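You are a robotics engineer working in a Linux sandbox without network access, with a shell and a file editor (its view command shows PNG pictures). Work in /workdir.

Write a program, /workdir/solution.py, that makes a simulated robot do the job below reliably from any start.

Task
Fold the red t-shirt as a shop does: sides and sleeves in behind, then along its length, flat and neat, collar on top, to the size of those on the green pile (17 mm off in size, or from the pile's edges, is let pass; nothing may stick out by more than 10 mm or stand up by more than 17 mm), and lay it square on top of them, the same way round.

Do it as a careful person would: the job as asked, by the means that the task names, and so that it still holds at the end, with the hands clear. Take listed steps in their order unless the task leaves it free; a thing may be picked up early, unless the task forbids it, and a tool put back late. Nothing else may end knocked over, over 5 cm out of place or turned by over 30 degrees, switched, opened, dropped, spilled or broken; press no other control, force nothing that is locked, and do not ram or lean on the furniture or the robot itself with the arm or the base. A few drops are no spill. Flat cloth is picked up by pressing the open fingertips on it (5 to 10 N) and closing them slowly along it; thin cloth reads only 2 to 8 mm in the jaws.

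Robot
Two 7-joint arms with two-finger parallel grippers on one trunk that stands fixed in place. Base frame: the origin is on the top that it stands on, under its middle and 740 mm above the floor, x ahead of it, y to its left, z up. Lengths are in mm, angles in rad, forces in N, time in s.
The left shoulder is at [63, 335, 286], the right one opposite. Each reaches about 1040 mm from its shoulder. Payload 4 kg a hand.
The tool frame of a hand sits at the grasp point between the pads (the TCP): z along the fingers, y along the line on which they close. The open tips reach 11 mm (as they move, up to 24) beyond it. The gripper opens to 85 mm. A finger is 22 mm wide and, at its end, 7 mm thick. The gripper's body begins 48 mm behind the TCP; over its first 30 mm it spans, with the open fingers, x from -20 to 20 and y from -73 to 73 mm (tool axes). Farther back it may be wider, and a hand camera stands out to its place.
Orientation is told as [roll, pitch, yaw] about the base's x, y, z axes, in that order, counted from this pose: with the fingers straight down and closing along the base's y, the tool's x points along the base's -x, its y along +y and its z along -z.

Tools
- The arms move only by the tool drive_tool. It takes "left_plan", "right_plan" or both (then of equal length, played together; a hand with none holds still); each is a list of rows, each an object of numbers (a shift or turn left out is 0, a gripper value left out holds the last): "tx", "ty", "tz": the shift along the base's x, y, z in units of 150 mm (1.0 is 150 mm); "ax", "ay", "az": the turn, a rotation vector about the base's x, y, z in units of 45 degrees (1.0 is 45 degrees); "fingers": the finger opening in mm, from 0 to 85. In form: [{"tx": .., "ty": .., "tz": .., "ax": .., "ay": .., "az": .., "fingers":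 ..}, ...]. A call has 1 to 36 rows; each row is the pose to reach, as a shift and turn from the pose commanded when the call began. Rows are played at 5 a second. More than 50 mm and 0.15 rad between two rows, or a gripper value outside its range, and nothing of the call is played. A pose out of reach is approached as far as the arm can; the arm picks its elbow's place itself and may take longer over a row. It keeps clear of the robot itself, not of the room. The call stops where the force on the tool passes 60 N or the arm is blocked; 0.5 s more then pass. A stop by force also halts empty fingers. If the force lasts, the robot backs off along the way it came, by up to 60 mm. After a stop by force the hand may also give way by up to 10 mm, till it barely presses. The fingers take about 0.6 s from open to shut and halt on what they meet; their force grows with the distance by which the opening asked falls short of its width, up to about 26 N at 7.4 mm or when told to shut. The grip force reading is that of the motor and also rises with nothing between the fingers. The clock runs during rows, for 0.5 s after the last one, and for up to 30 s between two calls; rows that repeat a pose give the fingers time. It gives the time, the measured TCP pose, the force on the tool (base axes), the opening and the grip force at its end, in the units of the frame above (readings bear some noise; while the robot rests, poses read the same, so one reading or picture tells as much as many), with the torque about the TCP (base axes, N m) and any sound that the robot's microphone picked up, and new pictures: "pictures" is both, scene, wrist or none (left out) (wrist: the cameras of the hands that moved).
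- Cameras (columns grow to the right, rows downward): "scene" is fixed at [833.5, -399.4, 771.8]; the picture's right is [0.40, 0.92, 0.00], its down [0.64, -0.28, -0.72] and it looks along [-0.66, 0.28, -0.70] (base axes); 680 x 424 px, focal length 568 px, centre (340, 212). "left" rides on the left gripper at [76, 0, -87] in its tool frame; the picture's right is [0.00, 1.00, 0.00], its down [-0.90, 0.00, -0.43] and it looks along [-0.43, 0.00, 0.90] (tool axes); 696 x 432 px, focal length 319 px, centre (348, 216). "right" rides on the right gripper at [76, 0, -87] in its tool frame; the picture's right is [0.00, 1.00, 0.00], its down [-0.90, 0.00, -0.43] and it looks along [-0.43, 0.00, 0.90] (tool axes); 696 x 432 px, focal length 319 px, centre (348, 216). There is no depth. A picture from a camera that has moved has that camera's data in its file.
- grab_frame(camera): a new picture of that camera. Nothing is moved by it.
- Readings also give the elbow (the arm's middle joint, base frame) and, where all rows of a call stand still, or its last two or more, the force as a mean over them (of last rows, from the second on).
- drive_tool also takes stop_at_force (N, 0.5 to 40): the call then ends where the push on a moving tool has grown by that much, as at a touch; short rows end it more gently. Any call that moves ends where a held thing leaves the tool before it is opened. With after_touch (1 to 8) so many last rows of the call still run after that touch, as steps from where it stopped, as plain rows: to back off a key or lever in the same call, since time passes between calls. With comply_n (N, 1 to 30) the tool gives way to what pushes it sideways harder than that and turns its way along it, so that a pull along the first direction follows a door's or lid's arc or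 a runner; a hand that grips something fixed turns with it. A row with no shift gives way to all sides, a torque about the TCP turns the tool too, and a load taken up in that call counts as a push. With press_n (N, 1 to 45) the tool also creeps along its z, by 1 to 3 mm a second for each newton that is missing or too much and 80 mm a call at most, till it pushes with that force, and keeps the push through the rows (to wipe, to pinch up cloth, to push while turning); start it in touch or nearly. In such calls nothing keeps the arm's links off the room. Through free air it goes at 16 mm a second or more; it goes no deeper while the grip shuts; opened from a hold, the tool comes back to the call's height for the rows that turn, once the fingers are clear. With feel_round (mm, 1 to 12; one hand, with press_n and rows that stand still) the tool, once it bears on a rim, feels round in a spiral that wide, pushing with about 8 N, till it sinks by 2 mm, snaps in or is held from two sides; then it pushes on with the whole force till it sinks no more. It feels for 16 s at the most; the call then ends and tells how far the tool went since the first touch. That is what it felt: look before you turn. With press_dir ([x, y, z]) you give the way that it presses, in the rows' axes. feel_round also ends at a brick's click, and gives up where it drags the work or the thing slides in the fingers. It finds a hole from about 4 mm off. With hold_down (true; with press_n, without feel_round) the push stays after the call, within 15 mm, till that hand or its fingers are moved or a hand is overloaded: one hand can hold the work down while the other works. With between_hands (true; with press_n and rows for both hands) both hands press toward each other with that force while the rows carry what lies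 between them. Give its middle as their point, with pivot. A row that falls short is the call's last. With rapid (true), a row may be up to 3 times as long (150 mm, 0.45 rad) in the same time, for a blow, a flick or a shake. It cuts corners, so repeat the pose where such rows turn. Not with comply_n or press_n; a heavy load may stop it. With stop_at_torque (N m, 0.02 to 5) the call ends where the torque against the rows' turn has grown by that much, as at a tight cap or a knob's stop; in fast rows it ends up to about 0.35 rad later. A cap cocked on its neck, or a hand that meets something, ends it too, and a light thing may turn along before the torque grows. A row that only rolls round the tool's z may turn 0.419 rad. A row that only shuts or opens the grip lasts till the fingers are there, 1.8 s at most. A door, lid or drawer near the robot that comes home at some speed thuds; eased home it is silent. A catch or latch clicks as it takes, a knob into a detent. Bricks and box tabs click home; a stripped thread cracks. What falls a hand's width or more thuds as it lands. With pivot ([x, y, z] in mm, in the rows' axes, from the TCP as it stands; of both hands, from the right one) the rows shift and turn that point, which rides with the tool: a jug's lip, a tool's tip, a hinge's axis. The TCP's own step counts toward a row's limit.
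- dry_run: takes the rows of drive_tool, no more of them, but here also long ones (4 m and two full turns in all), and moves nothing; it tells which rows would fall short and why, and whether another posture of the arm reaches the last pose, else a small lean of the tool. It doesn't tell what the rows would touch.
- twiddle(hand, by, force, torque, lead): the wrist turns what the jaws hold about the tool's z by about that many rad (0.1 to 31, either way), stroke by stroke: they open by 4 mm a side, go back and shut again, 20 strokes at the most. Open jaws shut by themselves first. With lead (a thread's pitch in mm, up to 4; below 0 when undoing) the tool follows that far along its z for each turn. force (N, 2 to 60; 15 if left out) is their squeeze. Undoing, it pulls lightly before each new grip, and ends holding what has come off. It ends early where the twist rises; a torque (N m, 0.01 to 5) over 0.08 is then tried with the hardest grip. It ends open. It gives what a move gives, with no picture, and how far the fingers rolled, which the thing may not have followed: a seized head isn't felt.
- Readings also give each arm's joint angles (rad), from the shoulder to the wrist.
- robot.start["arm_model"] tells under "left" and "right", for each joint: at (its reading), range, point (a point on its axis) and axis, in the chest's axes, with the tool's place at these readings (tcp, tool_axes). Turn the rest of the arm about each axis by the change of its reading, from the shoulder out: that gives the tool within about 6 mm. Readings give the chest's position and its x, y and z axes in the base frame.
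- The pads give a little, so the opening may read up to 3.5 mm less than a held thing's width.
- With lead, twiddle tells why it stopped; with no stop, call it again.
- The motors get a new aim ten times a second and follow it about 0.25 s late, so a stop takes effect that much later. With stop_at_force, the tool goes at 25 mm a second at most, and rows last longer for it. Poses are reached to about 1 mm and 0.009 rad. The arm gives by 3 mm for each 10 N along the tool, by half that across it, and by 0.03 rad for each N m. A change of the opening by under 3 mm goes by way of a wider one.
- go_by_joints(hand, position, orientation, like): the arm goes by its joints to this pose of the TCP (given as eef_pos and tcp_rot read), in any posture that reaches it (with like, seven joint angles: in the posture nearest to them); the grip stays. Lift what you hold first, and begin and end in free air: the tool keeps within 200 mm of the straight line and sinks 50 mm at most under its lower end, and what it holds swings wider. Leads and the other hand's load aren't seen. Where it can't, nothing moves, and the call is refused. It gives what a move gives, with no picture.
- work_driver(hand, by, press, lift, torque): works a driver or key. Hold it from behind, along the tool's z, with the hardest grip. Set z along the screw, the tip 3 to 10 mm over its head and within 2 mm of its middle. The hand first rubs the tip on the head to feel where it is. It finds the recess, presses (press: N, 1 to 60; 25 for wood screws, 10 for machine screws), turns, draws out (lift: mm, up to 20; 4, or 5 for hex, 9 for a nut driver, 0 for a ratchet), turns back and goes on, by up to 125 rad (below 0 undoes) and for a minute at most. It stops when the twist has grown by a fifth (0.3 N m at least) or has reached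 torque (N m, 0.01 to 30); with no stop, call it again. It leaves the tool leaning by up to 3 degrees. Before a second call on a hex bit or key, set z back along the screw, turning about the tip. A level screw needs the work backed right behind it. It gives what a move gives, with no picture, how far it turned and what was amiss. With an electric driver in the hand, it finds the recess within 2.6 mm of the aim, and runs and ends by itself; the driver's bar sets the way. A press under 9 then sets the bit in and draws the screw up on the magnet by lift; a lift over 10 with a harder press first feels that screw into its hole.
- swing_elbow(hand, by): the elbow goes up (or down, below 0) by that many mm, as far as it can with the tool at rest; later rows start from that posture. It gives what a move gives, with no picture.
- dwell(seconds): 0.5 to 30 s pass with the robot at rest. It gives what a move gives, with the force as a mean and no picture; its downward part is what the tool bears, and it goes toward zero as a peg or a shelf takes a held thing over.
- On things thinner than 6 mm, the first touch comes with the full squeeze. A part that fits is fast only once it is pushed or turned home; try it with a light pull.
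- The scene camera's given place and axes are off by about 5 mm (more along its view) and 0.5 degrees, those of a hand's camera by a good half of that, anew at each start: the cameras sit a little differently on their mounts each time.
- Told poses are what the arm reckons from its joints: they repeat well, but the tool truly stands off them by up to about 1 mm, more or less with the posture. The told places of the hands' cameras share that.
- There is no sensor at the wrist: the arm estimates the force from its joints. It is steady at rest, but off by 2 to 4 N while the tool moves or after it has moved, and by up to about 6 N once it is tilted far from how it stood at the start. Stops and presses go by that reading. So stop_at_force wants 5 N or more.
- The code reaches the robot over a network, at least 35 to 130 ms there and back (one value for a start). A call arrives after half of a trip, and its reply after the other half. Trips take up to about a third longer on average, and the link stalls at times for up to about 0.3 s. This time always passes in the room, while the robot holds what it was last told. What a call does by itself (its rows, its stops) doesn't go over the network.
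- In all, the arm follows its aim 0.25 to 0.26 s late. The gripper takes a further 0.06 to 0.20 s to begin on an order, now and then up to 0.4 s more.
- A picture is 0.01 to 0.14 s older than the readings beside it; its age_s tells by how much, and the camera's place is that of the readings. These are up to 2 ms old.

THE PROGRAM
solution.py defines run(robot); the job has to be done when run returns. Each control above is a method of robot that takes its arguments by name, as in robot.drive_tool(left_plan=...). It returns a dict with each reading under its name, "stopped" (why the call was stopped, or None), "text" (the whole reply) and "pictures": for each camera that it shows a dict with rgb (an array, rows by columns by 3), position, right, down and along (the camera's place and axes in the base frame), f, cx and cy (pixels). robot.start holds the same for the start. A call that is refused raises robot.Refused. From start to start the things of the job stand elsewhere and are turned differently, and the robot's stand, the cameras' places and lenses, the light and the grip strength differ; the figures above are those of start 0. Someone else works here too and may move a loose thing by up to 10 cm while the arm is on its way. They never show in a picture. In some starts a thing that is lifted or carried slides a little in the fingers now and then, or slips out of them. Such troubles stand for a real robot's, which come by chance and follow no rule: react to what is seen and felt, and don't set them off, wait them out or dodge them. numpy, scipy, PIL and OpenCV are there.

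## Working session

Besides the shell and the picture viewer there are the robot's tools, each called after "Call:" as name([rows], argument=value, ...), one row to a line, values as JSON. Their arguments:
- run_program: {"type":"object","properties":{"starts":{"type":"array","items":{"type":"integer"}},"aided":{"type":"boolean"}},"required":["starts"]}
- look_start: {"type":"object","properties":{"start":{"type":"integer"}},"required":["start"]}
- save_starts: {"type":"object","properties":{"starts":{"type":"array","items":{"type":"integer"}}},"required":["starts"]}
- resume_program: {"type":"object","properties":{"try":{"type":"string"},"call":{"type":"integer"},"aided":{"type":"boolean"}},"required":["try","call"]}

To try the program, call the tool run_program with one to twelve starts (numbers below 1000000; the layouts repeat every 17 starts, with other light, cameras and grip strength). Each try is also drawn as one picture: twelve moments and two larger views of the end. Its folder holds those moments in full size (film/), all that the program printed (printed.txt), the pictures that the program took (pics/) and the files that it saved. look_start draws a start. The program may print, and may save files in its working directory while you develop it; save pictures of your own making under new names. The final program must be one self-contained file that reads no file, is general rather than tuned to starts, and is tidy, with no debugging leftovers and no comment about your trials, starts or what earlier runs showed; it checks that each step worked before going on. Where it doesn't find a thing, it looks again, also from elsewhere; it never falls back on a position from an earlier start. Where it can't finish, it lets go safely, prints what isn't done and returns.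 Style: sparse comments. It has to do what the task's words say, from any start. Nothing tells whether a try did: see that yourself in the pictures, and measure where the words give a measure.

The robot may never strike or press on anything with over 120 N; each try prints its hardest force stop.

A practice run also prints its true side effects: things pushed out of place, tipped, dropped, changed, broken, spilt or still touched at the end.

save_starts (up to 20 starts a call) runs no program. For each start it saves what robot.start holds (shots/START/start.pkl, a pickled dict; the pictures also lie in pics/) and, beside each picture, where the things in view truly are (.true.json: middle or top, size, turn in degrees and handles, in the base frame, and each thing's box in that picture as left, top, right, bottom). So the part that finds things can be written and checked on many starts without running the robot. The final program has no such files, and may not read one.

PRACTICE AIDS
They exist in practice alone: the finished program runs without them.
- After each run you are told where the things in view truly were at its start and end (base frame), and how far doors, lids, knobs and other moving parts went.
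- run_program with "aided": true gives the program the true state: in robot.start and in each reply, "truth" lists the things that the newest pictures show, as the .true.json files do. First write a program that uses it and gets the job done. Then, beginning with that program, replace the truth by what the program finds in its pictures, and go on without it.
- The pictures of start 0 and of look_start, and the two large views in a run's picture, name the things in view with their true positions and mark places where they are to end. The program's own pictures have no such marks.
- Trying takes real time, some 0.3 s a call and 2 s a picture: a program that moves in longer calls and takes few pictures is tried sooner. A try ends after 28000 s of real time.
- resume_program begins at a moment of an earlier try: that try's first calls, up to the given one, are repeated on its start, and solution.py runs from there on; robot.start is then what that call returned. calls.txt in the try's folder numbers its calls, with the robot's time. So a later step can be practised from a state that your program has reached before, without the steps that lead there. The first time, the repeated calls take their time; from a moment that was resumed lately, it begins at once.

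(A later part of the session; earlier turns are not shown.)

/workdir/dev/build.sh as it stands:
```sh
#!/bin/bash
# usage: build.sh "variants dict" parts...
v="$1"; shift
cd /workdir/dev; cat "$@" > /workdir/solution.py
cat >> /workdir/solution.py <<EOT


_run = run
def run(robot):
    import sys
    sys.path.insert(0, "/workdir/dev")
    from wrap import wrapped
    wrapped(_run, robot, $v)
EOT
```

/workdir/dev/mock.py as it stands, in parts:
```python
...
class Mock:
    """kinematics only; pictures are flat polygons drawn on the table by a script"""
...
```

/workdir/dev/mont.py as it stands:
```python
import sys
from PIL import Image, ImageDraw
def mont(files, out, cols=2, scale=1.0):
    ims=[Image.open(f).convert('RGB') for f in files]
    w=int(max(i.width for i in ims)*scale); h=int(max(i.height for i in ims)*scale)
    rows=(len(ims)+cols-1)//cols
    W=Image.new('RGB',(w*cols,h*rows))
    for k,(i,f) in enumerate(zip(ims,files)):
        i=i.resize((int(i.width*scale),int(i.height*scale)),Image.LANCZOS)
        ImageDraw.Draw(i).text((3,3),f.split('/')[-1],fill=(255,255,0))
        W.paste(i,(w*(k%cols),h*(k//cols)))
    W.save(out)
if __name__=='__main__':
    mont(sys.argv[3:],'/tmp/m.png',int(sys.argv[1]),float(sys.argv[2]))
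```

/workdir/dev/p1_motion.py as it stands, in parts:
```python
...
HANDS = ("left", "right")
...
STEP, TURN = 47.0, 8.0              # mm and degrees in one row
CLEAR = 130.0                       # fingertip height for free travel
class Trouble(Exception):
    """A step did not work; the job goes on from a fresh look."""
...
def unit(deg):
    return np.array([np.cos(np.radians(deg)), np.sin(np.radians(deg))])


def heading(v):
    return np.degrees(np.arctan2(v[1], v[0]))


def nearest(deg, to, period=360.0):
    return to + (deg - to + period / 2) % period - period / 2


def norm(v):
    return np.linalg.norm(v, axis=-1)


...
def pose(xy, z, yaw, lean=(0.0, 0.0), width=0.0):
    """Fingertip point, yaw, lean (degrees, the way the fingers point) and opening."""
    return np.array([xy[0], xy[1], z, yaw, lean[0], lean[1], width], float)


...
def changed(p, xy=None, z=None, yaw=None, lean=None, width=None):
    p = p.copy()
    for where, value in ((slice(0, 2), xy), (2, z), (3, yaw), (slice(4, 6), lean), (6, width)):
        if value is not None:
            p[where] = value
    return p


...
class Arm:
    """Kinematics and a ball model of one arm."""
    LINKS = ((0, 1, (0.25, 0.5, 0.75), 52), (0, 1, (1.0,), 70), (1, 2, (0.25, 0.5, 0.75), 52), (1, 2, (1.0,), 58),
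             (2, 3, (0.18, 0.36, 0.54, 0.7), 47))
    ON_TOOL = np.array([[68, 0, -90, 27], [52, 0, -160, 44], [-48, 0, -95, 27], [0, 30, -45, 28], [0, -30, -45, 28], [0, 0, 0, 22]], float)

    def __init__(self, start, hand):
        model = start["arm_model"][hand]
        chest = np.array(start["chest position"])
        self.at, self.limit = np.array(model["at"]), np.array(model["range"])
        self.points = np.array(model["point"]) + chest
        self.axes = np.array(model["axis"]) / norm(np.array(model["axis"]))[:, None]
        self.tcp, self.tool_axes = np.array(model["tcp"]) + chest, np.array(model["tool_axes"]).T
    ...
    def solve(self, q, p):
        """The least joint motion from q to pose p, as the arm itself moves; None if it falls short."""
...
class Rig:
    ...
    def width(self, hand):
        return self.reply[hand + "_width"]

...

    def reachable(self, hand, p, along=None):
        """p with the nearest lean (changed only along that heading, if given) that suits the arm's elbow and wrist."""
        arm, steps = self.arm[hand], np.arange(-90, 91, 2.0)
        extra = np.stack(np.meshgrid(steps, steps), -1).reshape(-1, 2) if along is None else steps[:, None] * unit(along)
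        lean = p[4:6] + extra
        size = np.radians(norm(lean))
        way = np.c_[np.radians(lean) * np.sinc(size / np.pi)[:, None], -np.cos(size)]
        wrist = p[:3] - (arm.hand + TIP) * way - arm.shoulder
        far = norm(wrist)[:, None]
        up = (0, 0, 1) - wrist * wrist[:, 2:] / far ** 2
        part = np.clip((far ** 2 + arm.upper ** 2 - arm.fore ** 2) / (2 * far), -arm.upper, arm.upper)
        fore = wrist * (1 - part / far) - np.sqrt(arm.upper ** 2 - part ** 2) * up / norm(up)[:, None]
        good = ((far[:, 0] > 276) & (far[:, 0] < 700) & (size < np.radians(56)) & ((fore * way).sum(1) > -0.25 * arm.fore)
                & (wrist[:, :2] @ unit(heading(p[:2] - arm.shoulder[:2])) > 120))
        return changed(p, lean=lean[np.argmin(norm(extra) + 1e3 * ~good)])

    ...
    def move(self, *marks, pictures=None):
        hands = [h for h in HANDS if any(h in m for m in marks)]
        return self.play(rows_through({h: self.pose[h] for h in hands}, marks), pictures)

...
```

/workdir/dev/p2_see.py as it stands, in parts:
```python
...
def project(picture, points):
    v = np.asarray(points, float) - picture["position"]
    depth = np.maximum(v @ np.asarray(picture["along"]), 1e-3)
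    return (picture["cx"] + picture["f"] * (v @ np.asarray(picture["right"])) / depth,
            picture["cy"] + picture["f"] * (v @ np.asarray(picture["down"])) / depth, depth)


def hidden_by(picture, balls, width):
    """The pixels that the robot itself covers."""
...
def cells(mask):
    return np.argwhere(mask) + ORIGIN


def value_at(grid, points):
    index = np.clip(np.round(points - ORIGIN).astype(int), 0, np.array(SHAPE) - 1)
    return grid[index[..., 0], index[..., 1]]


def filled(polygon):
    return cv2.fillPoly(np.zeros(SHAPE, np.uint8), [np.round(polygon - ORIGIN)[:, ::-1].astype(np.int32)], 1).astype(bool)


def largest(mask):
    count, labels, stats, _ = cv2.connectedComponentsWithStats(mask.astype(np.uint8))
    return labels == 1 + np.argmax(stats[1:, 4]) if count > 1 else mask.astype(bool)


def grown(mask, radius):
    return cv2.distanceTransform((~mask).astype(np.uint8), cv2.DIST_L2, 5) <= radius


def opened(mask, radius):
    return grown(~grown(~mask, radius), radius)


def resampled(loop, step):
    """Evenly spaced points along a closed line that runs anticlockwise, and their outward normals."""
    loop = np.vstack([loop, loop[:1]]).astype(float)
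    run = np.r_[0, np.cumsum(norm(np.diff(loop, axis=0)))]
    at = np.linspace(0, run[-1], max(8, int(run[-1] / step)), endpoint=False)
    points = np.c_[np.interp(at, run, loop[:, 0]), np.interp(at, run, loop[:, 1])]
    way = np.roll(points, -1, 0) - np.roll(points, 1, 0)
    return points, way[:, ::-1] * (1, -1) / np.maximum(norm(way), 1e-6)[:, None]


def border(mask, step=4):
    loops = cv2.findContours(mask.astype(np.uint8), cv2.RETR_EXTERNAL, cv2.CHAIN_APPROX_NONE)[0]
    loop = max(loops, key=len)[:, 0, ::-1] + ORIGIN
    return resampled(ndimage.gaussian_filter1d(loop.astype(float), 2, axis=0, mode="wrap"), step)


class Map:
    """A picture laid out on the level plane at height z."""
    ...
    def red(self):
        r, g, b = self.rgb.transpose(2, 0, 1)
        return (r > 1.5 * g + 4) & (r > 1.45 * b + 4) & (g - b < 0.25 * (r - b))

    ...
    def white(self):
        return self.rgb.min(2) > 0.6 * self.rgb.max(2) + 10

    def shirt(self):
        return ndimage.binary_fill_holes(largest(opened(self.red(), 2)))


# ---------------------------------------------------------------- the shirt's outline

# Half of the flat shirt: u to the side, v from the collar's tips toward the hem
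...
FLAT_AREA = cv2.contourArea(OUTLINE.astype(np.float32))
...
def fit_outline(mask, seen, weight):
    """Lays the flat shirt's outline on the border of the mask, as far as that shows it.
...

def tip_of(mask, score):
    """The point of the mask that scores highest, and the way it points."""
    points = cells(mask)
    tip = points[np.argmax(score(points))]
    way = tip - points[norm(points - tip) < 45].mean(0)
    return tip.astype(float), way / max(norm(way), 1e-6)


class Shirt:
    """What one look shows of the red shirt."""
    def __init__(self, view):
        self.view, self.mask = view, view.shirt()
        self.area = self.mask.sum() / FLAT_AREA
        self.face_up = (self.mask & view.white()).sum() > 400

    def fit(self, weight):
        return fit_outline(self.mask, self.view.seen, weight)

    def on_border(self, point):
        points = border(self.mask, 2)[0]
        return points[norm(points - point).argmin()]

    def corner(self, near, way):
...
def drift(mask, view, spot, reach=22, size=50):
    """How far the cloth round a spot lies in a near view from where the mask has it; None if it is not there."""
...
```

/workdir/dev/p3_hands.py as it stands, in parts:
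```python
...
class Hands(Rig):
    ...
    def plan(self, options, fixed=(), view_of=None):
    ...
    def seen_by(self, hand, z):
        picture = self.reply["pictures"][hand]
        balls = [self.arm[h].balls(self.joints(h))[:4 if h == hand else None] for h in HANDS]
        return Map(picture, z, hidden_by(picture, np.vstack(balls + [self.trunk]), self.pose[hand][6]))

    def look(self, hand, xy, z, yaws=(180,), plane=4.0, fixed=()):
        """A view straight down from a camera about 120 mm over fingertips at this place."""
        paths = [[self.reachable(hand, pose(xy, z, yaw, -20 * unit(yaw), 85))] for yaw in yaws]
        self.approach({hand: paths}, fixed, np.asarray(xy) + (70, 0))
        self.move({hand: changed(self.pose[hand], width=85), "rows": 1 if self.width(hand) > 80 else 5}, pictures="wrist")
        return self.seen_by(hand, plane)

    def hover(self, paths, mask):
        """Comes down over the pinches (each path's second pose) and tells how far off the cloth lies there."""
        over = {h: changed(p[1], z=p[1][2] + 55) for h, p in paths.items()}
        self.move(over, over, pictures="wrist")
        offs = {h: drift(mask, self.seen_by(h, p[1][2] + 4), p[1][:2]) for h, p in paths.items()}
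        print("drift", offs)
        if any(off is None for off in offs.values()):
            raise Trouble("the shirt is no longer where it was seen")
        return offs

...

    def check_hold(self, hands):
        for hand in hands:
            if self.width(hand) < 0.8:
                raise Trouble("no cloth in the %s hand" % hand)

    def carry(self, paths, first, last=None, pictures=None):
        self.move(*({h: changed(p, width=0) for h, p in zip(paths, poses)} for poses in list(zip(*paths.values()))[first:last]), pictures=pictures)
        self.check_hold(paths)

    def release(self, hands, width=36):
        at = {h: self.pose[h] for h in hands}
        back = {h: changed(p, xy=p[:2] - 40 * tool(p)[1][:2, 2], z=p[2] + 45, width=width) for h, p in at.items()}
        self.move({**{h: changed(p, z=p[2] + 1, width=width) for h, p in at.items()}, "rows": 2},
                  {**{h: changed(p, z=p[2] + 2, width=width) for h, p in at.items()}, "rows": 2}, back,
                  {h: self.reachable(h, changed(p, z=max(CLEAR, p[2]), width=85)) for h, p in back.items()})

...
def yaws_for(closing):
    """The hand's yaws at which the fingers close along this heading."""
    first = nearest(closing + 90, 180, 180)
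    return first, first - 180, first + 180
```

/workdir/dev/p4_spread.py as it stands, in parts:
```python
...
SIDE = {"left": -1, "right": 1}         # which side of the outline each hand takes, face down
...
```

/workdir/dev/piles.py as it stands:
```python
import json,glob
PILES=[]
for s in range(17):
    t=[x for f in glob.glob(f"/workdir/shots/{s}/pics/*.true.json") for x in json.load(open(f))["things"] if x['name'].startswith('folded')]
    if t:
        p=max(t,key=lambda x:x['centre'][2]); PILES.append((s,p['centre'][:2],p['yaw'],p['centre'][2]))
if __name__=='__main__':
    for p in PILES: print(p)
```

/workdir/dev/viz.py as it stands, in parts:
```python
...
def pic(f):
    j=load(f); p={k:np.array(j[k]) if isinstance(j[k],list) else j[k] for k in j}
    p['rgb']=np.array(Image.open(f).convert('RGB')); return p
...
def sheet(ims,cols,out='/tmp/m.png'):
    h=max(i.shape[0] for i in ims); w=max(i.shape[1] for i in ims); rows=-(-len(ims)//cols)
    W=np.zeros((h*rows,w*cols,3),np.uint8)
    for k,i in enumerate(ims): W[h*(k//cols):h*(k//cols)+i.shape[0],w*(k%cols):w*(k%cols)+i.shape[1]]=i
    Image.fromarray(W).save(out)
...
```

View /tmp/m.png

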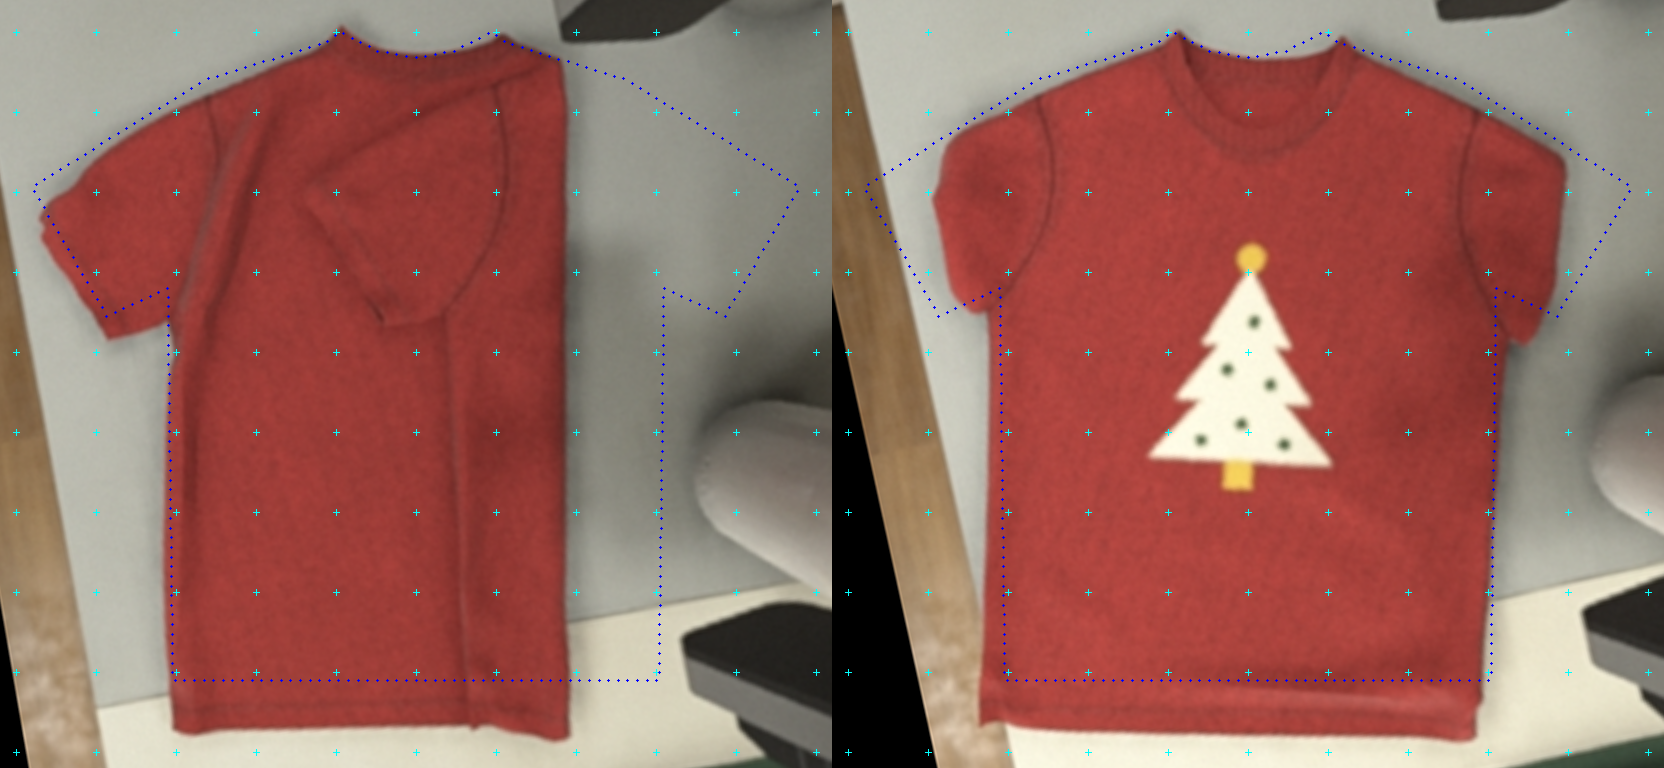

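```bash
cd /workdir/dev; mkdir -p old; cp p1_motion.py p2_see.py p3_hands.py p4_spread.py old/; python3 - <<'E'
s=open('p2_see.py').read()
a=s.index("# ---------------------------------------------------------------- the shirt's outline"); b=s.index("def tip_of")
new='''# ---------------------------------------------------------------- outlines

class Frame:
    """A place on the table and a turn in degrees; u runs across a shirt, v from its collar on."""

    def __init__(self, origin, turn):
        self.origin, self.turn = np.asarray(origin, float), turn
        self.axes = np.array([unit(turn), unit(turn + 90)])

    def out(self, local):
        return self.origin + np.asarray(local, float) @ self.axes

    def into(self, points):
        return (np.asarray(points, float) - self.origin) @ self.axes.T

    def at(self, u, v, turn=0.0):
        return Frame(self.out((u, v)), self.turn + turn)


class Outline:
    """A symmetric shape that can be laid on the border of a mask, as far as that shows it."""

    def __init__(self, half):
        half = np.array(half, float)
        self.points, self.normals = resampled(np.vstack([half, half[-2:0:-1] * (-1, 1)]), 6)
        self.area = cv2.contourArea(self.points.astype(np.float32))

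    def matched(self, frame, points, normals):
        """For each of its points the nearest border point that faces the same way, and its distance."""
        apart = norm(frame.out(self.points)[:, None] - points[None]) + 1e3 * (self.normals @ frame.axes @ normals.T < 0.6)
        return apart.argmin(1), apart.min(1)

    def refined(self, frame, points, normals, weight):
        for reach in (25, 20, 15, 12, 10, 8, 8):
            index, off = self.matched(frame, points, normals)
            w = np.sqrt(weight / (1 + (off / reach) ** 4))
            arm, n = self.points @ frame.axes, self.normals @ frame.axes
            rows = np.c_[n, (arm[:, 0] * n[:, 1] - arm[:, 1] * n[:, 0]) / 200] * w[:, None]
            miss = ((points[index] - frame.out(self.points)) * n).sum(1) * w
            step = np.linalg.solve(rows.T @ rows + 0.2 * np.eye(3), rows.T @ miss)
            frame = Frame(frame.origin + step[:2], frame.turn + np.degrees(step[2] / 200))
        return frame

    def guesses(self, points, normals, centre, weight):
        middle, found = weight @ self.points / weight.sum(), []
        for turn in range(0, 360, 5):
            axes = Frame((0, 0), turn).axes
            i, j = np.nonzero(self.normals @ axes @ normals.T > 0.93)
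            votes = np.histogram2d(*(points[j] - (self.points[i] - middle) @ axes - centre).T, 100, [(-400, 400)] * 2, weights=weight[i])[0]
            votes = ndimage.gaussian_filter(votes, 0.9)
            best = np.array(np.unravel_index(votes.argmax(), votes.shape))
            found.append((votes.max(), Frame(centre + 8 * best - 396 - middle @ axes, turn)))
        peaks = [g for k, g in enumerate(found) if g[0] >= max(found[k - 1][0], found[(k + 1) % 72][0])]
        return [frame for _, frame in sorted(peaks, key=lambda g: -g[0])[:6]]

    def fit(self, mask, seen, weight=1.0, near=None):
        """The frame that fits best, and each point's distance from the border (nan where it is out of sight)."""
        weight = weight * np.ones(len(self.points))
        points, normals = border(mask)
        clear = value_at(seen, points + 5 * normals)
        points, normals, body = points[clear], normals[clear], cells(mask)[::97]
        if len(points) < 10:
            raise Trouble("too little of an outline is in sight")
        fits = []
        for frame in [near] if near else self.guesses(points, normals, body.mean(0), weight):
            frame = self.refined(frame, points, normals, weight)
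            off = self.matched(frame, points, normals)[1]
            outside = 1 - value_at(grown(filled(frame.out(self.points)), 15), body).mean()
            fits.append((weight @ np.exp(-(off / 10) ** 2) / weight.sum() - 1.5 * outside, frame, off))
        _, frame, off = max(fits, key=lambda f: f[0])
        return frame, np.where(value_at(seen, frame.out(self.points + 5 * self.normals)), off, np.nan)


LENGTH, BODY = 436.0, 157.0             # the flat shirt's length and half its width
PACKET_WIDTH, PACKET_LENGTH, PACKET_HEIGHT = 189.0, 229.0, 21.0
SHOULDER = [(0, 15), (24, 13), (51, 0), (60, 8)]
SHIRT = Outline(SHOULDER + [(136, 42), (243, 108), (199, 190), (BODY + 2, 176), (BODY, LENGTH), (0, LENGTH)])
PACKET = Outline(SHOULDER + [(PACKET_WIDTH / 2, 20), (PACKET_WIDTH / 2, PACKET_LENGTH), (0, PACKET_LENGTH)])
U, V = np.abs(SHIRT.points[:, 0]), SHIRT.points[:, 1]
NECK, TOP, HEM, SLEEVES = (U < 66) & (V < 40), (U < 150) & (V < 60), V > LENGTH - 105, (U > 150) & (V < 200)


def share(off, part, within):
    """The share of a part of the outline that lies that near the border."""
    off = off[part & ~np.isnan(off)]
    return (off < within).sum() / max(len(off), 0.7 * part.sum())


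'''
s=s[:a]+new+s[b:]
s=s.replace("self.mask.sum() / FLAT_AREA","self.mask.sum() / SHIRT.area")
s=s.replace('''    def fit(self, weight):
        return fit_outline(self.mask, self.view.seen, weight)

    def on_border(self, point):
        points = border(self.mask, 2)[0]
        return points[norm(points - point).argmin()]
''','''        self.border = border(self.mask, 2)[0] if self.mask.any() else np.zeros((1, 2))

    def fit(self, weight, near=None):
        return SHIRT.fit(self.mask, self.view.seen, weight, near)

    def on_border(self, point):
        return self.border[norm(self.border - point).argmin()]

    def across(self, frame, axis, at, within=6):
        """Where the line u = at (axis 0) or v = at (axis 1) enters and leaves the shirt."""
        local = frame.into(self.border)
        line = local[np.abs(local[:, axis] - at) < within, 1 - axis]
        if len(line) < 2:
            raise Trouble("the shirt does not lie as it should")
        return line.min(), line.max()
''').replace('''.sum() > 400

        self.border''','''.sum() > 400
        self.border''')
open('p2_see.py','w').write(s)

s=open('p1_motion.py').read()
s=s.replace("[-48, 0, -95, 27]","[-42, 0, -95, 24]").replace("def reachable(self, hand, p, along=None):","def reachable(self, hand, p, along=None, stretch=700):").replace("(far[:, 0] < 700)","(far[:, 0] < stretch)")
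open('p1_motion.py','w').write(s)

s=open('p3_hands.py').read()
a=s.index("    def hover("); b=s.index("    def check_hold")
s=s[:a]+'''    def grip(self, hand, spot, z, yaw, width, lean=(0, 0), shift=(0, 0)):
        """The poses over a spot, open on it and shut; the hand goes by `shift` as it closes."""
        down = self.reachable(hand, pose(spot, z, yaw, lean, width), yaw, 720)
        return [self.reachable(hand, changed(down, z=CLEAR), yaw, 720), down, changed(down, xy=spot + shift, z=z + 2, width=0)]

    def hover(self, paths, mask):
        """Comes down over the pinches and tells how far off the cloth lies there."""
        over = {h: changed(p[1], z=p[1][2] + 55) for h, p in paths.items()}
        self.move(over, over, pictures="wrist")
        offs = {h: drift(mask, self.seen_by(h, p[1][2] + 4), p[1][:2]) for h, p in paths.items()}
        print("drift", offs)
        if any(off is None for off in offs.values()):
            raise Trouble("the shirt is no longer where it was seen")
        return offs

    def take(self, paths, mask, together=False, least=0.8):
        """Presses the open fingertips on the cloth and closes them slowly along it."""
        offs = self.hover(paths, mask)
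        if together:
            offs = dict.fromkeys(offs, np.mean(list(offs.values()), 0))
        for h, path in paths.items():
            path[1:3] = [changed(p, xy=p[:2] + offs[h]) for p in path[1:3]]

        def closing(part, lift=0):
            poses = {h: p[1] + part * (p[2] - p[1]) for h, p in paths.items()}
            return {h: changed(p, z=p[2] - 1 + lift) for h, p in poses.items()}

        self.move(closing(0, 11), closing(0), closing(0), *(closing(part) for part in (0.18, 0.36, 0.54, 0.72, 1)), closing(1, 1))
        self.check_hold(paths, least)
        return offs

'''+s[b:]
s=s.replace('''    def check_hold(self, hands):
        for hand in hands:
            if self.width(hand) < 0.8:
                raise Trouble("no cloth in the %s hand" % hand)

    def carry(self, paths, first, last=None, pictures=None):
        self.move(*({h: changed(p, width=0) for h, p in zip(paths, poses)} for poses in list(zip(*paths.values()))[first:last]), pictures=pictures)
        self.check_hold(paths)
''','''    def check_hold(self, hands, least=0.8):
        for hand in hands:
            if self.width(hand) < least:
                raise Trouble("too little cloth in the %s hand" % hand)

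    def carry(self, paths, first, last=None, step=STEP, rest=0, pictures=None):
        marks = [{h: changed(p, width=0) for h, p in zip(paths, poses)} for poses in list(zip(*paths.values()))[first:last]]
        self.move(*({**mark, "step": step} for mark in marks), *marks[-1:] * rest, pictures=pictures)
        self.check_hold(paths)
''')
open('p3_hands.py','w').write(s)
E
cat > p5_fold.py <<'E'


# ---------------------------------------------------------------- folding

CREASE = 88.0                           # from the shirt's middle line to a side fold
FOLD = 231.0                            # from the collar's tips to the fold across
STRIP = Frame((364, 0), 185)            # where the shirt lies once its sides are in
PILE_TOP = 2 * PACKET_HEIGHT


class Folder(Spreader):
    def find_pile(self, near=None):
        """The frame of the top shirt of the green pile."""
        places = [(300, 200), (300, 100), (300, 280), (330, -150)]
        for _ in range(7):
            if near is None and not places:
                break
            spot = places.pop(0) if near is None else near
            view = self.look("left", np.add(spot, (-38, 0)), 250, plane=PILE_TOP - 8)
            green = view.green() | view.white() & ndimage.binary_fill_holes(grown(view.green(), 2))
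            mask, near = largest(opened(green, 4)), None
            if mask.sum() < 0.15 * PACKET.area:
                continue
            mask = filled(cv2.convexHull(cells(mask).astype(np.float32))[:, 0]) & (mask | view.white())
            centre = cells(mask).mean(0)
            frame, off = PACKET.fit(mask, view.seen)
            print("pile", centre, frame.origin, frame.turn, share(off, off == off, 6), mask.sum() / PACKET.area)
            if norm(centre - spot) < 25:
                return frame
            near = centre
        raise Trouble("the green pile is not in sight")

    def pins(self, shirt, frame, u):
        """Where the left hand takes the shoulder and the right hand the hem on the line u."""
        top, bottom = shirt.across(frame, 0, u)
        return {"left": frame.out((u, top + 16)), "right": frame.out((u, bottom - 15))}

    def fold_far_side(self, shirt, frame, strip):
        """Hangs the shirt from its far fold line and lays it out again, that side and its sleeve underneath."""
        pins = self.pins(shirt, frame, -CREASE)
        middle, span = (pins["left"] + pins["right"]) / 2, norm(pins["left"] - pins["right"]) + 6
        turn = nearest(heading(pins["right"] - pins["left"]) - 90, strip.turn)
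        end, out = strip.out((-CREASE, 36 + span / 2)), -strip.axes[0]
        stations = [(middle - 10 * out, 60, turn, 0), (middle - 70 * out, 240, turn, 0)]
        stations += [(end - back * out, z, strip.turn + more, lean) for back, z, more, lean in
                     ((280, 365, 10, 0), (280, 335, 10, 0), (245, 245, 8, 5), (165, 160, 5, 10), (80, 75, 2, 15), (25, 24, 0, 20), (0, 13, 0, 20))]
        options = {h: [self.grip(h, pins[h], 0, yaw, 40) +
                       [self.reachable(h, pose(c + SIDE[h] * span / 2 * unit(a + 90), z, yaw + a - turn, -lean * out)) for c, z, a, lean in stations]
                       for yaw in yaws_for(turn)] for h in HANDS}
        paths = self.approach(options)
        self.take(paths, shirt.mask)
        self.carry(paths, 3, 6, rest=3, pictures="scene")
        self.carry(paths, 6, step=35)
        self.release(HANDS, 30)

    def along_edge(self, shirt, frame):
        """The frame that has the far fold on u = -CREASE and the collar's tips on v = 0, and how crooked that fold is."""
        vs = np.arange(60, LENGTH - 30, 15)
        for _ in range(2):
            frame = frame.at(0, frame.into(shirt.border)[:, 1].min())
            edge = np.array([shirt.across(frame, 1, v)[0] for v in vs])
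            slope, u = np.polyfit(vs, edge, 1)
            frame = frame.at(u + CREASE, 0, -np.degrees(slope))
        return frame, np.abs(edge - u - slope * vs).max()

    def fold_near_side(self, shirt, frame):
        """Raises the near fold line until its side and sleeve hang free, and lays it back over them."""
        pins, out, high = self.pins(shirt, frame, self.var.get("near", CREASE)), frame.axes[0], self.var.get("high", 172)
        options = {h: [self.grip(h, pins[h], 0, yaw, 40, shift=-19 * out) +
                       [self.reachable(h, pose(pins[h] - back * out + SIDE[h] * 3 * frame.axes[1], z, yaw, -lean * out)) for back, z, lean in
                        ((35, 55, 0), (80, 125, 0), (160, high, 0), (155, high - 22, 0), (100, 108, 8), (55, 55, 16), (28, 22, 22), (17, 14, 22))]
                       for yaw in yaws_for(frame.turn)] for h in HANDS}
        paths = self.approach(options)
        self.take(paths, shirt.mask)
        self.carry(paths, 3, 6, step=35, rest=4, pictures="both")
        self.carry(paths, 6, step=25)
        self.release(HANDS, 30)

    def hanging(self, fold, z, pile, apart, side, ahead):
        """Paths that hang the strip from the middle of its fold line and lay it on the pile, collar first."""
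        half = self.var.get("u", 52)
        goal = Frame(pile.out((0, PACKET_LENGTH - 23)), nearest(pile.turn, fold.turn))
        over, way, high = goal.out((0, -213)), goal.axes[1], PILE_TOP + 255
        stations = [(fold.origin, h, fold.turn, 0, 0) for h in (z + 60, z + 170, high)]
        stations += [(np.array([300.0, (fold.origin[1] + over[1]) / 2]), high, (fold.turn + goal.turn) / 2, ahead / 2, 0.5), (over, high, goal.turn, ahead, 1)]
        stations += [(goal.out((0, -back)), PILE_TOP + h, goal.turn, lean, 1) for back, h, lean in
                     ((213, 220, ahead), (175, 183, ahead), (115, 118, ahead), (50, 50, 20), (15, 26, 20), (0, 20, 20))]
        options = {}
        for hand in HANDS:
            s, options[hand] = SIDE[hand], []
            for yaw in yaws_for(fold.turn + 90):
                path = self.grip(hand, fold.out((s * half, 0)), z + 3, yaw, 44, -s * apart[hand] * fold.axes[0])
                path += [self.reachable(hand, pose(c + s * half * unit(a), h, yaw + a - fold.turn, -lean * way - (s * apart[hand] + k * side) * unit(a)), stretch=720)
                         for c, h, a, lean, k in stations]
                options[hand].append(path)
        return options

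    def stack(self, shirt, fold, pile):
        options = self.hanging(fold, 0, pile, {"left": 11, "right": 3}, self.var.get("side", 12), 15)
        paths = self.approach(options)
        self.take(paths, shirt.mask & ~shirt.view.white(), True, 5)
        self.carry(paths, 3, 6, pictures="scene")
        self.carry(paths, 6, 8, step=35, rest=6, pictures="both")
        self.carry(paths, 8, step=25)
        self.release(HANDS, 34)
E
cat > p9_exp.py <<'E'


def run(robot):
    g = Folder(robot)
    g.var = robot.var
    print(g.var)
    see = lambda z: Shirt(g.look("right", (270, -215), 380, plane=z))
    steps = g.var.get("steps", "abc")
    shirt = see(5)
    if "a" in steps:
        frame, off = shirt.fit(1.0 * ~SLEEVES + 0.01)
        print("flat", frame.origin, frame.turn, share(off, ~SLEEVES, 8))
        g.fold_far_side(shirt, frame, STRIP)
        shirt = see(6)
    frame, bent = g.along_edge(shirt, STRIP)
    neck = shirt.fit(1.0 * NECK + 1e-3, frame)[0]
    print("edge", frame.origin, frame.turn, bent, "neck", frame.into(neck.origin), frame.into(shirt.border).max(0))
    if "b" in steps:
        g.fold_near_side(shirt, frame)
        shirt = see(8)
        frame, bent = g.along_edge(shirt, frame)
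        neck = shirt.fit(1.0 * NECK + 1e-3, frame)[0]
        print("edge", frame.origin, frame.turn, bent, "neck", frame.into(neck.origin), frame.into(shirt.border).max(0))
    spans = np.array([shirt.across(frame, 1, v) for v in range(51, 430, 30)])
    print(spans.T, np.diff(spans).T)
    if "c" in steps:
        pile = g.find_pile()
        g.stack(shirt, frame.at(spans.mean(), FOLD), pile)
        g.look("left", pile.out((0, 115)) - (38, 0), 270)
E
./build.sh "{}" p1_motion.py p2_see.py p3_hands.py p4_spread.py p5_fold.py p9_exp.py
cat > t7.py <<'E'
from mock import *
import solution as S, diag
from solution import *
from piles import PILES
np.set_printoptions(precision=0,suppress=True,linewidth=200)
class Stop(Exception): pass
class G(S.Folder):
    var={}
    def approach(self,o,*a):
        c=self.plan(o)[0]; print('  clear %.0f'%c)
        if c<0: diag.why(self,o,S)
        raise Stop
g=G(Mock(9))
class Sh(Shirt):
    def __init__(s,poly): s.mask=filled(poly); s.border=border(s.mask,2)[0]
def T(f,*a):
    try: f(*a)
    except Stop: pass
fr=Frame((250,-22),195); T(g.fold_far_side,Sh(fr.out(SHIRT.points)),fr,STRIP)
fr=STRIP.at(-15,0); o=SHIRT.points.copy(); o[:,0]=np.maximum(o[:,0],-88); T(g.fold_near_side,Sh(fr.out(o)),fr)
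for s,c,yaw,_ in PILES:
    pile=Frame(c,yaw+180).at(0,-114.5); r=[]
    for side,ahead in ((0,15),(12,15),(22,15),(12,28)):
        o=g.hanging(STRIP.at(0,FOLD),0,pile,{"left":11,"right":3},side,ahead); r.append(round(g.plan(o)[0]))
    print(s,c,yaw,r)
diag.why(g,o,S)
E
time python3 t7.py
```

```text
  clear 56
  clear 31
0 [302.0, 251.0] 65.0 [-12, -2, -2, -32]
1 [326.0, 261.0] 100.0 [-27, -8, -8, -38]
3 [326.0, 131.0] 91.0 [-6, -7, -6, -7]
4 [328.0, 141.0] 73.0 [-3, -4, -3, -4]
6 [375.0, 181.0] 66.0 [-2, -3, -2, -3]
7 [268.0, 183.0] 74.0 [-3, -4, -3, -4]
8 [303.0, 195.0] 104.0 [-8, -9, -9, -10]
9 [324.0, 226.0] 85.0 [-12, -6, -5, -6]
10 [322.0, 205.0] 110.0 [-9, -11, -10, -11]
11 [301.0, 268.0] 117.0 [-81, -32, -12, -32]
12 [273.0, 222.0] 90.0 [-18, -6, -6, -7]
13 [377.0, 149.0] 85.0 [-5, -6, -5, -6]
14 [308.0, 216.0] 121.0 [-38, -13, -13, -14]
15 [329.0, 129.0] 83.0 [-4, -5, -5, -6]
16 [345.0, 271.0] 85.0 [-19, -6, -5, -35]
    left 0 yaw 185>265 ['18 wall@7.0', '-32 wall@11.0', '18 wall@8.0']
    left 1 yaw 5>85 ['46 wall@7.0', '-32 wall@11.0', '47 wall@8.0']
    left 2 yaw 365>445 ['46 wall@7.0', '-32 wall@11.0', '47 wall@8.0']
    right 0 yaw 185>265 ['26 j4@1.0', '20 j4@1.0', '33 j4@1.0']
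    right 1 yaw 5>85 ['-254 j7@13.0', '20 j4@1.0', '-126 j7@13.0']
    right 2 yaw 365>445 ['-254 j7@13.0', '20 j4@1.0', '-126 j7@13.0']
real	2m25.055s
user	2m23.087s
sys	0m1.984s
```

```bash
cd /workdir/dev; python3 - <<'E'
s=open('p5_fold.py').read()
s=s.replace('''        stations += [(np.array([300.0, (fold.origin[1] + over[1]) / 2]), high, (fold.turn + goal.turn) / 2, ahead / 2, 0.5), (over, high, goal.turn, ahead, 1)]
''','''        stations += [(fold.origin + (t ** 2, t) * (over - fold.origin), high, fold.turn + t * (goal.turn - fold.turn), t * ahead, t)
                     for t in (0.2, 0.4, 0.6, 0.8, 1)]
''')
s=s.replace("self.carry(paths, 6, 8, step=35","self.carry(paths, 6, 11, step=35").replace("self.carry(paths, 8, step=25)","self.carry(paths, 11, step=25)")
open('p5_fold.py','w').write(s)
E
./build.sh "{'all':dict(least=-15)}" p1_motion.py p2_see.py p3_hands.py p4_spread.py p5_fold.py p9_exp.py; sed -i 's/for s,c,yaw,_ in PILES:/for s,c,yaw,_ in PILES[7:8]+PILES[9:10]:/' t7.py; python3 t7.py
```

```text
  clear 56
  clear 31
9 [324.0, 226.0] 85.0 [-7, -2, -2, -2]
11 [301.0, 268.0] 117.0 [-81, -32, -4, -32]
    left 0 yaw 185>297 ['-32 wall@16.0', '-66 wall@16.0', '-71 wall@10.0']
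    left 1 yaw 5>117 ['-21 wall@16.0', '-66 wall@16.0', '-72 wall@10.0']
    left 2 yaw 365>477 ['-21 wall@16.0', '-66 wall@16.0', '-72 wall@10.0']
    right 0 yaw 185>297 ['26 j4@1.0', '16 j6@10.0', '33 j4@1.0']
    right 1 yaw 5>117 ['-371 j7@16.0', '16 j6@10.0', '-313 j7@16.0']
    right 2 yaw 365>477 ['-371 j7@16.0', '16 j6@10.0', '-313 j7@16.0']
```

Call:
resume_program(try="008_start26", call=29, aided=true)

```text
start 26: the program ran to its end; ended at 197 s after 28 calls; force stops 0; side effects: none; picture: runs/019_start26/film.png
truly, at the start (base frame, mm): red t-shirt middle [282.0, -39.0, 26.0], its own corners (two of the hem, then the upper outer ends) [[265.0, -30.0, 1.0], [291.0, -92.0, 1.0], [308.0, -130.0, 5.0], [226.0, 42.0, 1.0]], the middle of its top edge [267.0, -153.0, 1.0], 24% lying open; folded t-shirt middle [324.0, 226.0, 31.0], turned 85.0 degrees; folded t-shirt middle [314.0, 228.0, 10.0], turned 82.0 degrees; battery cover middle [147.0, -550.0, 16.0], turned 180.0 degrees
truly, at the end (base frame, mm): red t-shirt middle [400.0, -213.0, 8.0], its own corners (two of the hem, then the upper outer ends) [[376.0, -444.0, 2.0], [440.0, -437.0, 3.0], [329.0, -103.0, 1.0], [424.0, -100.0, 8.0]], the middle of its top edge [382.0, -16.0, 2.0], 52% lying open; folded t-shirt middle [324.0, 226.0, 31.0], turned 85.0 degrees; folded t-shirt middle [314.0, 228.0, 10.0], turned 82.0 degrees; battery cover middle [147.0, -550.0, 16.0], turned 180.0 degrees
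un
    g.stack(shirt, frame.at(spans.mean(), FOLD), pile)
    ~~~~~~~^^^^^^^^^^^^^^^^^^^^^^^^^^^^^^^^^^^^^^^^^^^
  File "solution.py", line 898, in stack
    paths = self.approach(options)
  File "solution.py", line 588, in approach
    raise Trouble("out of reach")
<run_path>.Trouble: out of reach
```

```bash
cd /workdir/dev; R=../runs/019_start26; grep -v "go_by\|^approach" $R/log.txt | cut -c1-200 | head -60; grep "^approach" $R/log.txt | tail -1; ls $R/pics/*.png | xargs -n1 basename | tr '\n' ' '
```

```text
{'least': -15}
#2 drive t112.4 r2 | r [262, -215, 402] F[0, 0, 2] w85.2/0 pics:right
flat [248.3 -22.7] 195.17195949967666 1.0
      T [[214, -475, 12], [510, -405, 3], [443, -103, 1], [123, -164, 1]] neck [254.0, -35.0, 2.0] top 31.0 open 0.92 {}
#5 drive t121.7 r10 | l [342, -33, 78] F[-1, 1, -1] w40.4/0 | r [444, -408, 79] F[-1, 2, 2] w40.4/0 pics:right,left
drift {'left': array([0., 3.]), 'right': array([ 0., -3.])}
#6 drive t131.2 r41 | l [342, -31, 26] F[-2, 0, 1] w3.2/18 | r [444, -411, 27] F[-1, 0, 4] w3.6/20
      T [[233, -475, 7], [495, -412, 2], [443, -102, 1], [127, -167, 1]] neck [269.0, -33.0, 2.0] top 30.0 open 0.87 {}
#7 drive t134.6 r54 | l [142, -59, 389] F[-1, 1, -1] w3.2/18 | r [244, -439, 389] F[1, 1, 2] w3.6/20 pics:scene
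      T [[257, -448, 143], [260, -446, 313], [181, -116, 222], [163, -145, 54]] neck [147.0, -43.0, 287.0] top 380.0 open 0.15 {}
#8 drive t138.3 r68 | l [463, -28, 35] F[-3, 0, -2] w3.2/18 | r [497, -420, 35] F[-1, 0, 1] w3.6/20
      T [[274, -451, 2], [441, -436, 2], [331, -104, 1], [152, -135, 12]] neck [378.0, -18.0, 2.0] top 30.0 open 0.74 {}
#9 drive t141.6 r75 | l [476, -26, 152] F[-1, 1, -2] w85.2/0 | r [511, -419, 153] F[-1, 1, 1] w85.2/0
      T [[274, -451, 2], [440, -436, 2], [331, -104, 1], [152, -135, 12]] neck [378.0, -18.0, 2.0] top 24.0 open 0.75 {}
#12 drive t148.8 r80 | r [262, -215, 402] F[1, 1, 2] w85.2/0 pics:right
edge [379.7  -5.9] 185.0544532512926 3.2010569018113455 neck [ 6.2 -0.3] [245.9 441.8]
#15 drive t158.7 r88 | l [294, -45, 79] F[-2, 0, -2] w40.0/0 | r [329, -435, 79] F[1, 1, 2] w40.4/0 pics:right,left
drift {'left': array([-2.,  2.]), 'right': array([ 0., -3.])}
#16 drive t161.3 r96 | l [311, -42, 27] F[-4, -1, 3] w4.4/7 | r [348, -436, 28] F[-4, -1, 7] w3.6/21
      T [[308, -451, 2], [440, -437, 2], [331, -104, 3], [180, -123, 12]] neck [376.0, -17.0, 2.0] top 24.0 open 0.68 {}
#17 drive t164.3 r106 | l [454, -28, 196] F[-2, 0, -1] w4.4/8 | r [489, -424, 196] F[-2, 1, 1] w3.6/24 pics:scene,right,left
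      T [[482, -435, 133], [441, -436, 6], [329, -103, 3], [425, -102, 44]] neck [454.0, -8.0, 100.0] top 187.0 open 0.27 {}
#18 drive t167.0 r116 | l [302, -41, 37] F[-1, 0, -2] w4.4/7 | r [341, -440, 37] F[2, 1, 3] w3.6/24
      T [[375, -445, 3], [439, -436, 2], [329, -103, 1], [423, -99, 10]] neck [380.0, -16.0, 2.0] top 31.0 open 0.51 {}
#19 drive t170.3 r126 | l [287, -42, 152] F[-1, 0, -2] w84.8/0 | r [333, -448, 153] F[1, 0, 1] w84.8/0
      T [[376, -444, 2], [440, -437, 3], [329, -103, 1], [424, -100, 8]] neck [382.0, -16.0, 2.0] top 24.0 open 0.52 {}
#22 drive t179.6 r132 | r [262, -215, 402] F[1, 1, 1] w84.8/0 pics:right
edge [380.4  -5.6] 185.73970807640328 2.5421460910831164 neck [ 4. -0.] [ 93.4 444.4]
[[-88.2 -88.2 -87.9 -88.3 -88.2 -87.9 -87.9 -87.5 -88.2 -87.6 -86.7 -87.5 -90.4]
 [ 91.5  93.4  92.9  91.5  90.8  91.4  92.1  92.4  92.3  91.7  90.2  88.3  87.9]] [[179.7 181.6 180.8 179.8 179.  179.3 180.1 180.  180.5 179.3 176.9 175.8 178.3]]
#25 drive t188.9 r137 | l [254, 200, 272] F[-2, -1, -2] w84.8/0 pics:left
pile [328.5 223.7] [447.4 211.6] 84.25469962859847 0.7633587786259542 0.9231543997880091
#28 drive t197.1 r143 | l [282, 224, 272] F[-1, 0, -1] w84.8/0 pics:left
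pile [328.7 223.8] [447.2 211.9] 84.26068638048827 0.7538461538461538 0.9158264295229025
Traceback (most recent call last):
  File "/workdir/dev/wrap.py", line 43, in wrapped
    run(Logged(robot, dict(variants.get('all', {}), **variants.get(s, {}))))
    ~~~^^^^^^^^^^^^^^^^^^^^^^^^^^^^^^^^^^^^^^^^^^^^^^^^^^^^^^^^^^^^^^^^^^^^^
  File "solution.py", line 931, in run
    g.stack(shirt, frame.at(spans.mean(), FOLD), pile)
    ~~~~~~~^^^^^^^^^^^^^^^^^^^^^^^^^^^^^^^^^^^^^^^^^^^
  File "solution.py", line 898, in stack
    paths = self.approach(options)
  File "solution.py", line 588, in approach
    raise Trouble("out of reach")
<run_path>.Trouble: out of reach
approach clear -72 {'left': array([ 0.9,  1.1, -0.3,  0.5,  0.3,  1.6, -1.1]), 'right': array([0.3, 0.2, 0. , 2.2, 0. , 0.7, 2.9])}
046_right.png 048_right.png 052_left.png 052_right.png 055_scene.png 061_right.png 065_left.png 065_right.png 068_left.png 068_right.png 068_scene.png 074_right.png 078_left.png 081_left.png 
```

```bash
cd /workdir/dev; R=../runs/019_start26/pics; python3 mont.py 3 0.95 $R/061_right.png $R/068_scene.png $R/068_left.png $R/074_right.png $R/081_left.png $R/055_scene.png
```

```text
(no output)
```

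View /tmp/m.png

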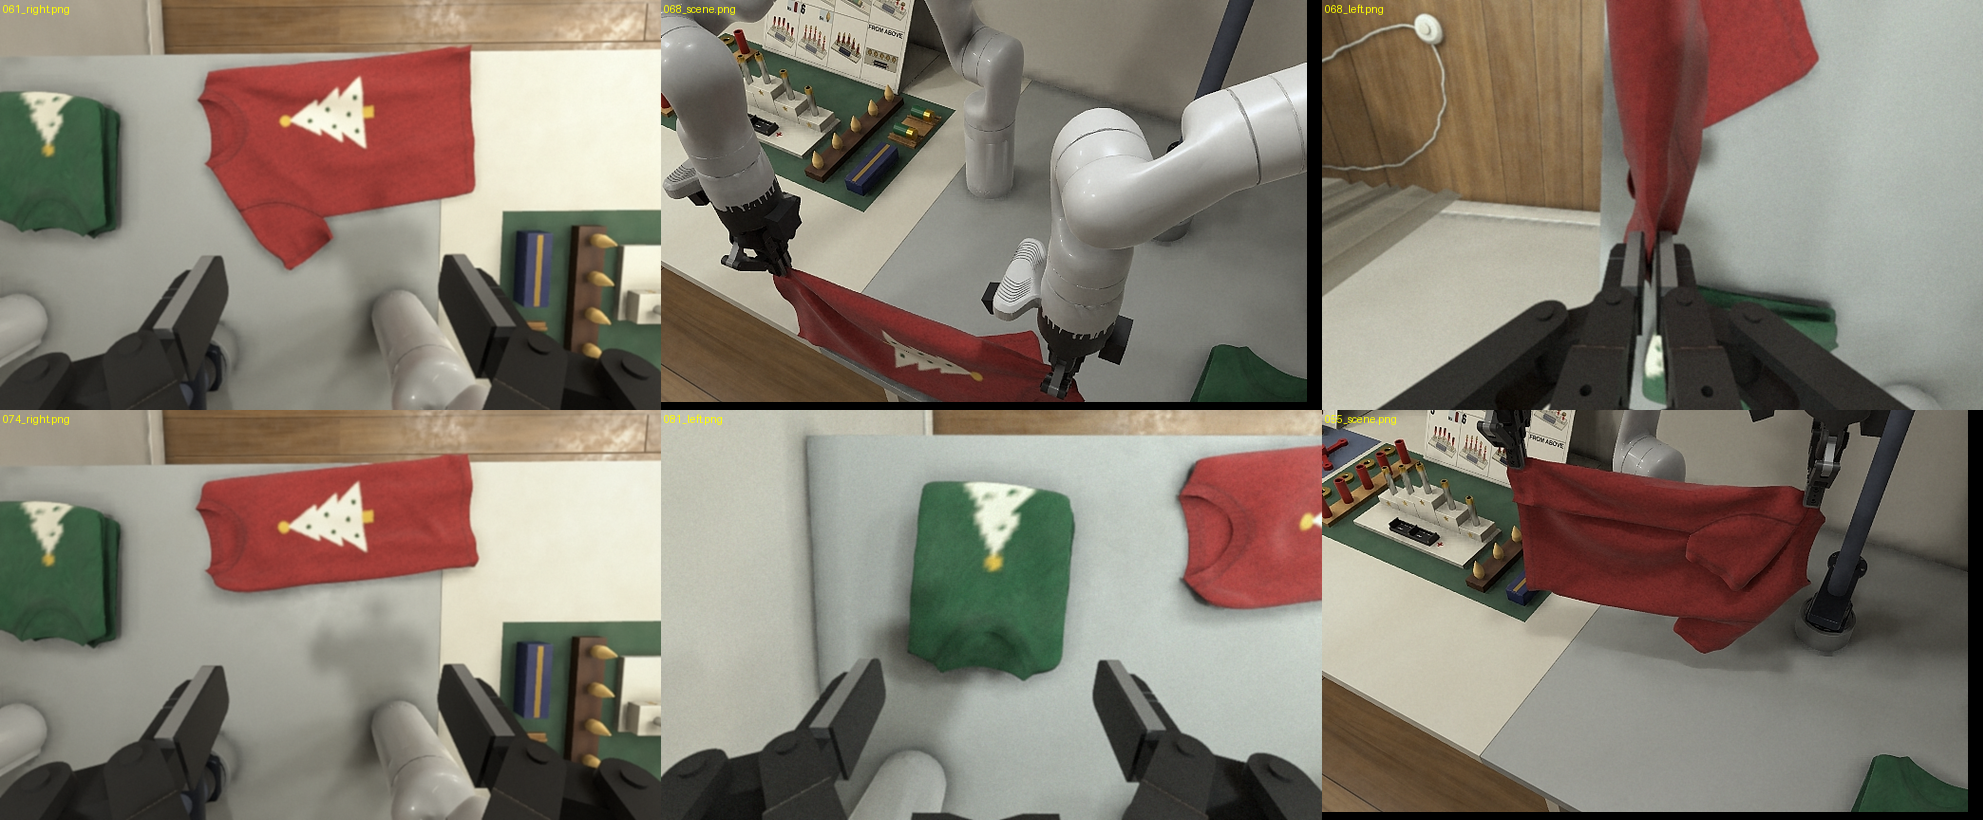

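```bash
cd /workdir/dev; python3 - <<'E'
s=open('p5_fold.py').read()
a=s.index("    def find_pile"); b=s.index("    def pins")
s=s[:a]+'''    def find_pile(self, near=None):
        """The frame of the top shirt of the green pile, from straight above it."""
        places = [(300, 200), (300, 60), (200, 280), (330, -200)]
        for _ in range(7):
            if near is None and not places:
                break
            spot = places.pop(0) if near is None else near
            view = self.look("left", np.add(spot, (-42, 0)), 250, plane=PILE_TOP - 6)
            mask, near = view.pile(), None
            if mask.sum() > 0.15 * PACKET.area:
                frame, off = PACKET.fit(mask, view.seen)
                near = frame.out((0, PACKET_LENGTH / 2))
                print("pile", near, frame.turn, share(off, off == off, 6), mask.sum() / PACKET.area)
                if norm(near - spot) < 30 and (off < 8).mean() > 0.7:
                    return frame
        raise Trouble("the green pile is not in sight")

'''+s[b:]
s=s.replace("end, out = strip.out((-CREASE, 36 + span / 2))","end, out = strip.out((16 - CREASE, 31 + span / 2))").replace("((280, 365, 10, 0), (280, 335, 10, 0), (245,","((265, 365, 10, 0), (265, 335, 10, 0), (240,")
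open('p5_fold.py','w').write(s)
s=open('p2_see.py').read()
s=s.replace('''        return ndimage.binary_fill_holes(largest(opened(self.red(), 2)))
''','''        return ndimage.binary_fill_holes(with_print(largest(opened(self.red(), 2)), self.white(), 0))

    def pile(self):
        return ndimage.binary_fill_holes(with_print(largest(opened(self.green(), 3)), self.white(), 1500))
''') if 0 else s.replace('''        return ndimage.binary_fill_holes(largest(opened(self.red(), 2)))
''','''        return ndimage.binary_fill_holes(largest(opened(self.red(), 2)))

    def pile(self):
        return with_print(largest(opened(self.green(), 3)))
''')
s=s.replace('''def resampled(''','''def with_print(mask):
    """A folded shirt's mask with the deep notch filled that a print over its fold leaves in it."""
    if not mask.any():
        return mask
    gaps = filled(cv2.convexHull(cells(mask).astype(np.float32))[:, 0]) & ~mask
    return ndimage.binary_fill_holes(mask | gaps & grown(largest(opened(gaps, 13)), 45))


def resampled(''')
open('p2_see.py','w').write(s)
E
./build.sh "{'all':dict(least=-15)}" p1_motion.py p2_see.py p3_hands.py p4_spread.py p5_fold.py p9_exp.py
cat > t9.py <<'E'
import sys; sys.path.insert(0,'/workdir')
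import viz, numpy as np, cv2, solution as S
from solution import *
def local(p,fr,z,outline,box=(-140,140,-40,270),sc=2.5):
    us=np.arange(box[0],box[1],1/sc); vs=np.arange(box[2],box[3],1/sc)
    P=fr.out(np.stack(np.meshgrid(us,vs),-1)); u,v,_=project(p,np.concatenate([P,np.full(P.shape[:2]+(1,),z)],-1))
    im=cv2.remap(p['rgb'],(u-.5).astype(np.float32),(v-.5).astype(np.float32),cv2.INTER_CUBIC).copy()
    px=lambda q:(int((q[0]-box[0])*sc),int((q[1]-box[2])*sc))
    for q in outline: cv2.circle(im,px(q),1,(255,0,255),-1)
    return im
def mapof(f,z):
    p=viz.pic(f); return Map(p,z,hidden_by(p,np.zeros((0,4)),85))
if __name__=='__main__':
    ims=[]
    for f in sys.argv[1:]:
        v=mapof(f,36); m=v.pile(); fr,off=PACKET.fit(m,v.seen); print(fr.out((0,114.5)),fr.turn,(off<8).mean(),m.sum()/PACKET.area)
        ims+=[local(v.picture,fr,36,np.vstack([PACKET.points,fr.into(border(m,3)[0])]))]
    ims.append(local(v.picture,Frame((324,226),265).at(0,-114.5),36,PACKET.points))
    viz.sheet(ims,3)
E
python3 t9.py ../runs/019_start26/pics/078_left.png ../runs/019_start26/pics/081_left.png
```

```text
[325.41409801 222.85156073] 264.14153683091155 0.6148148148148148 0.8675880027446514
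[326.89928282 222.53184613] 264.00403402839964 0.5185185185185185 0.8588769387540115
```

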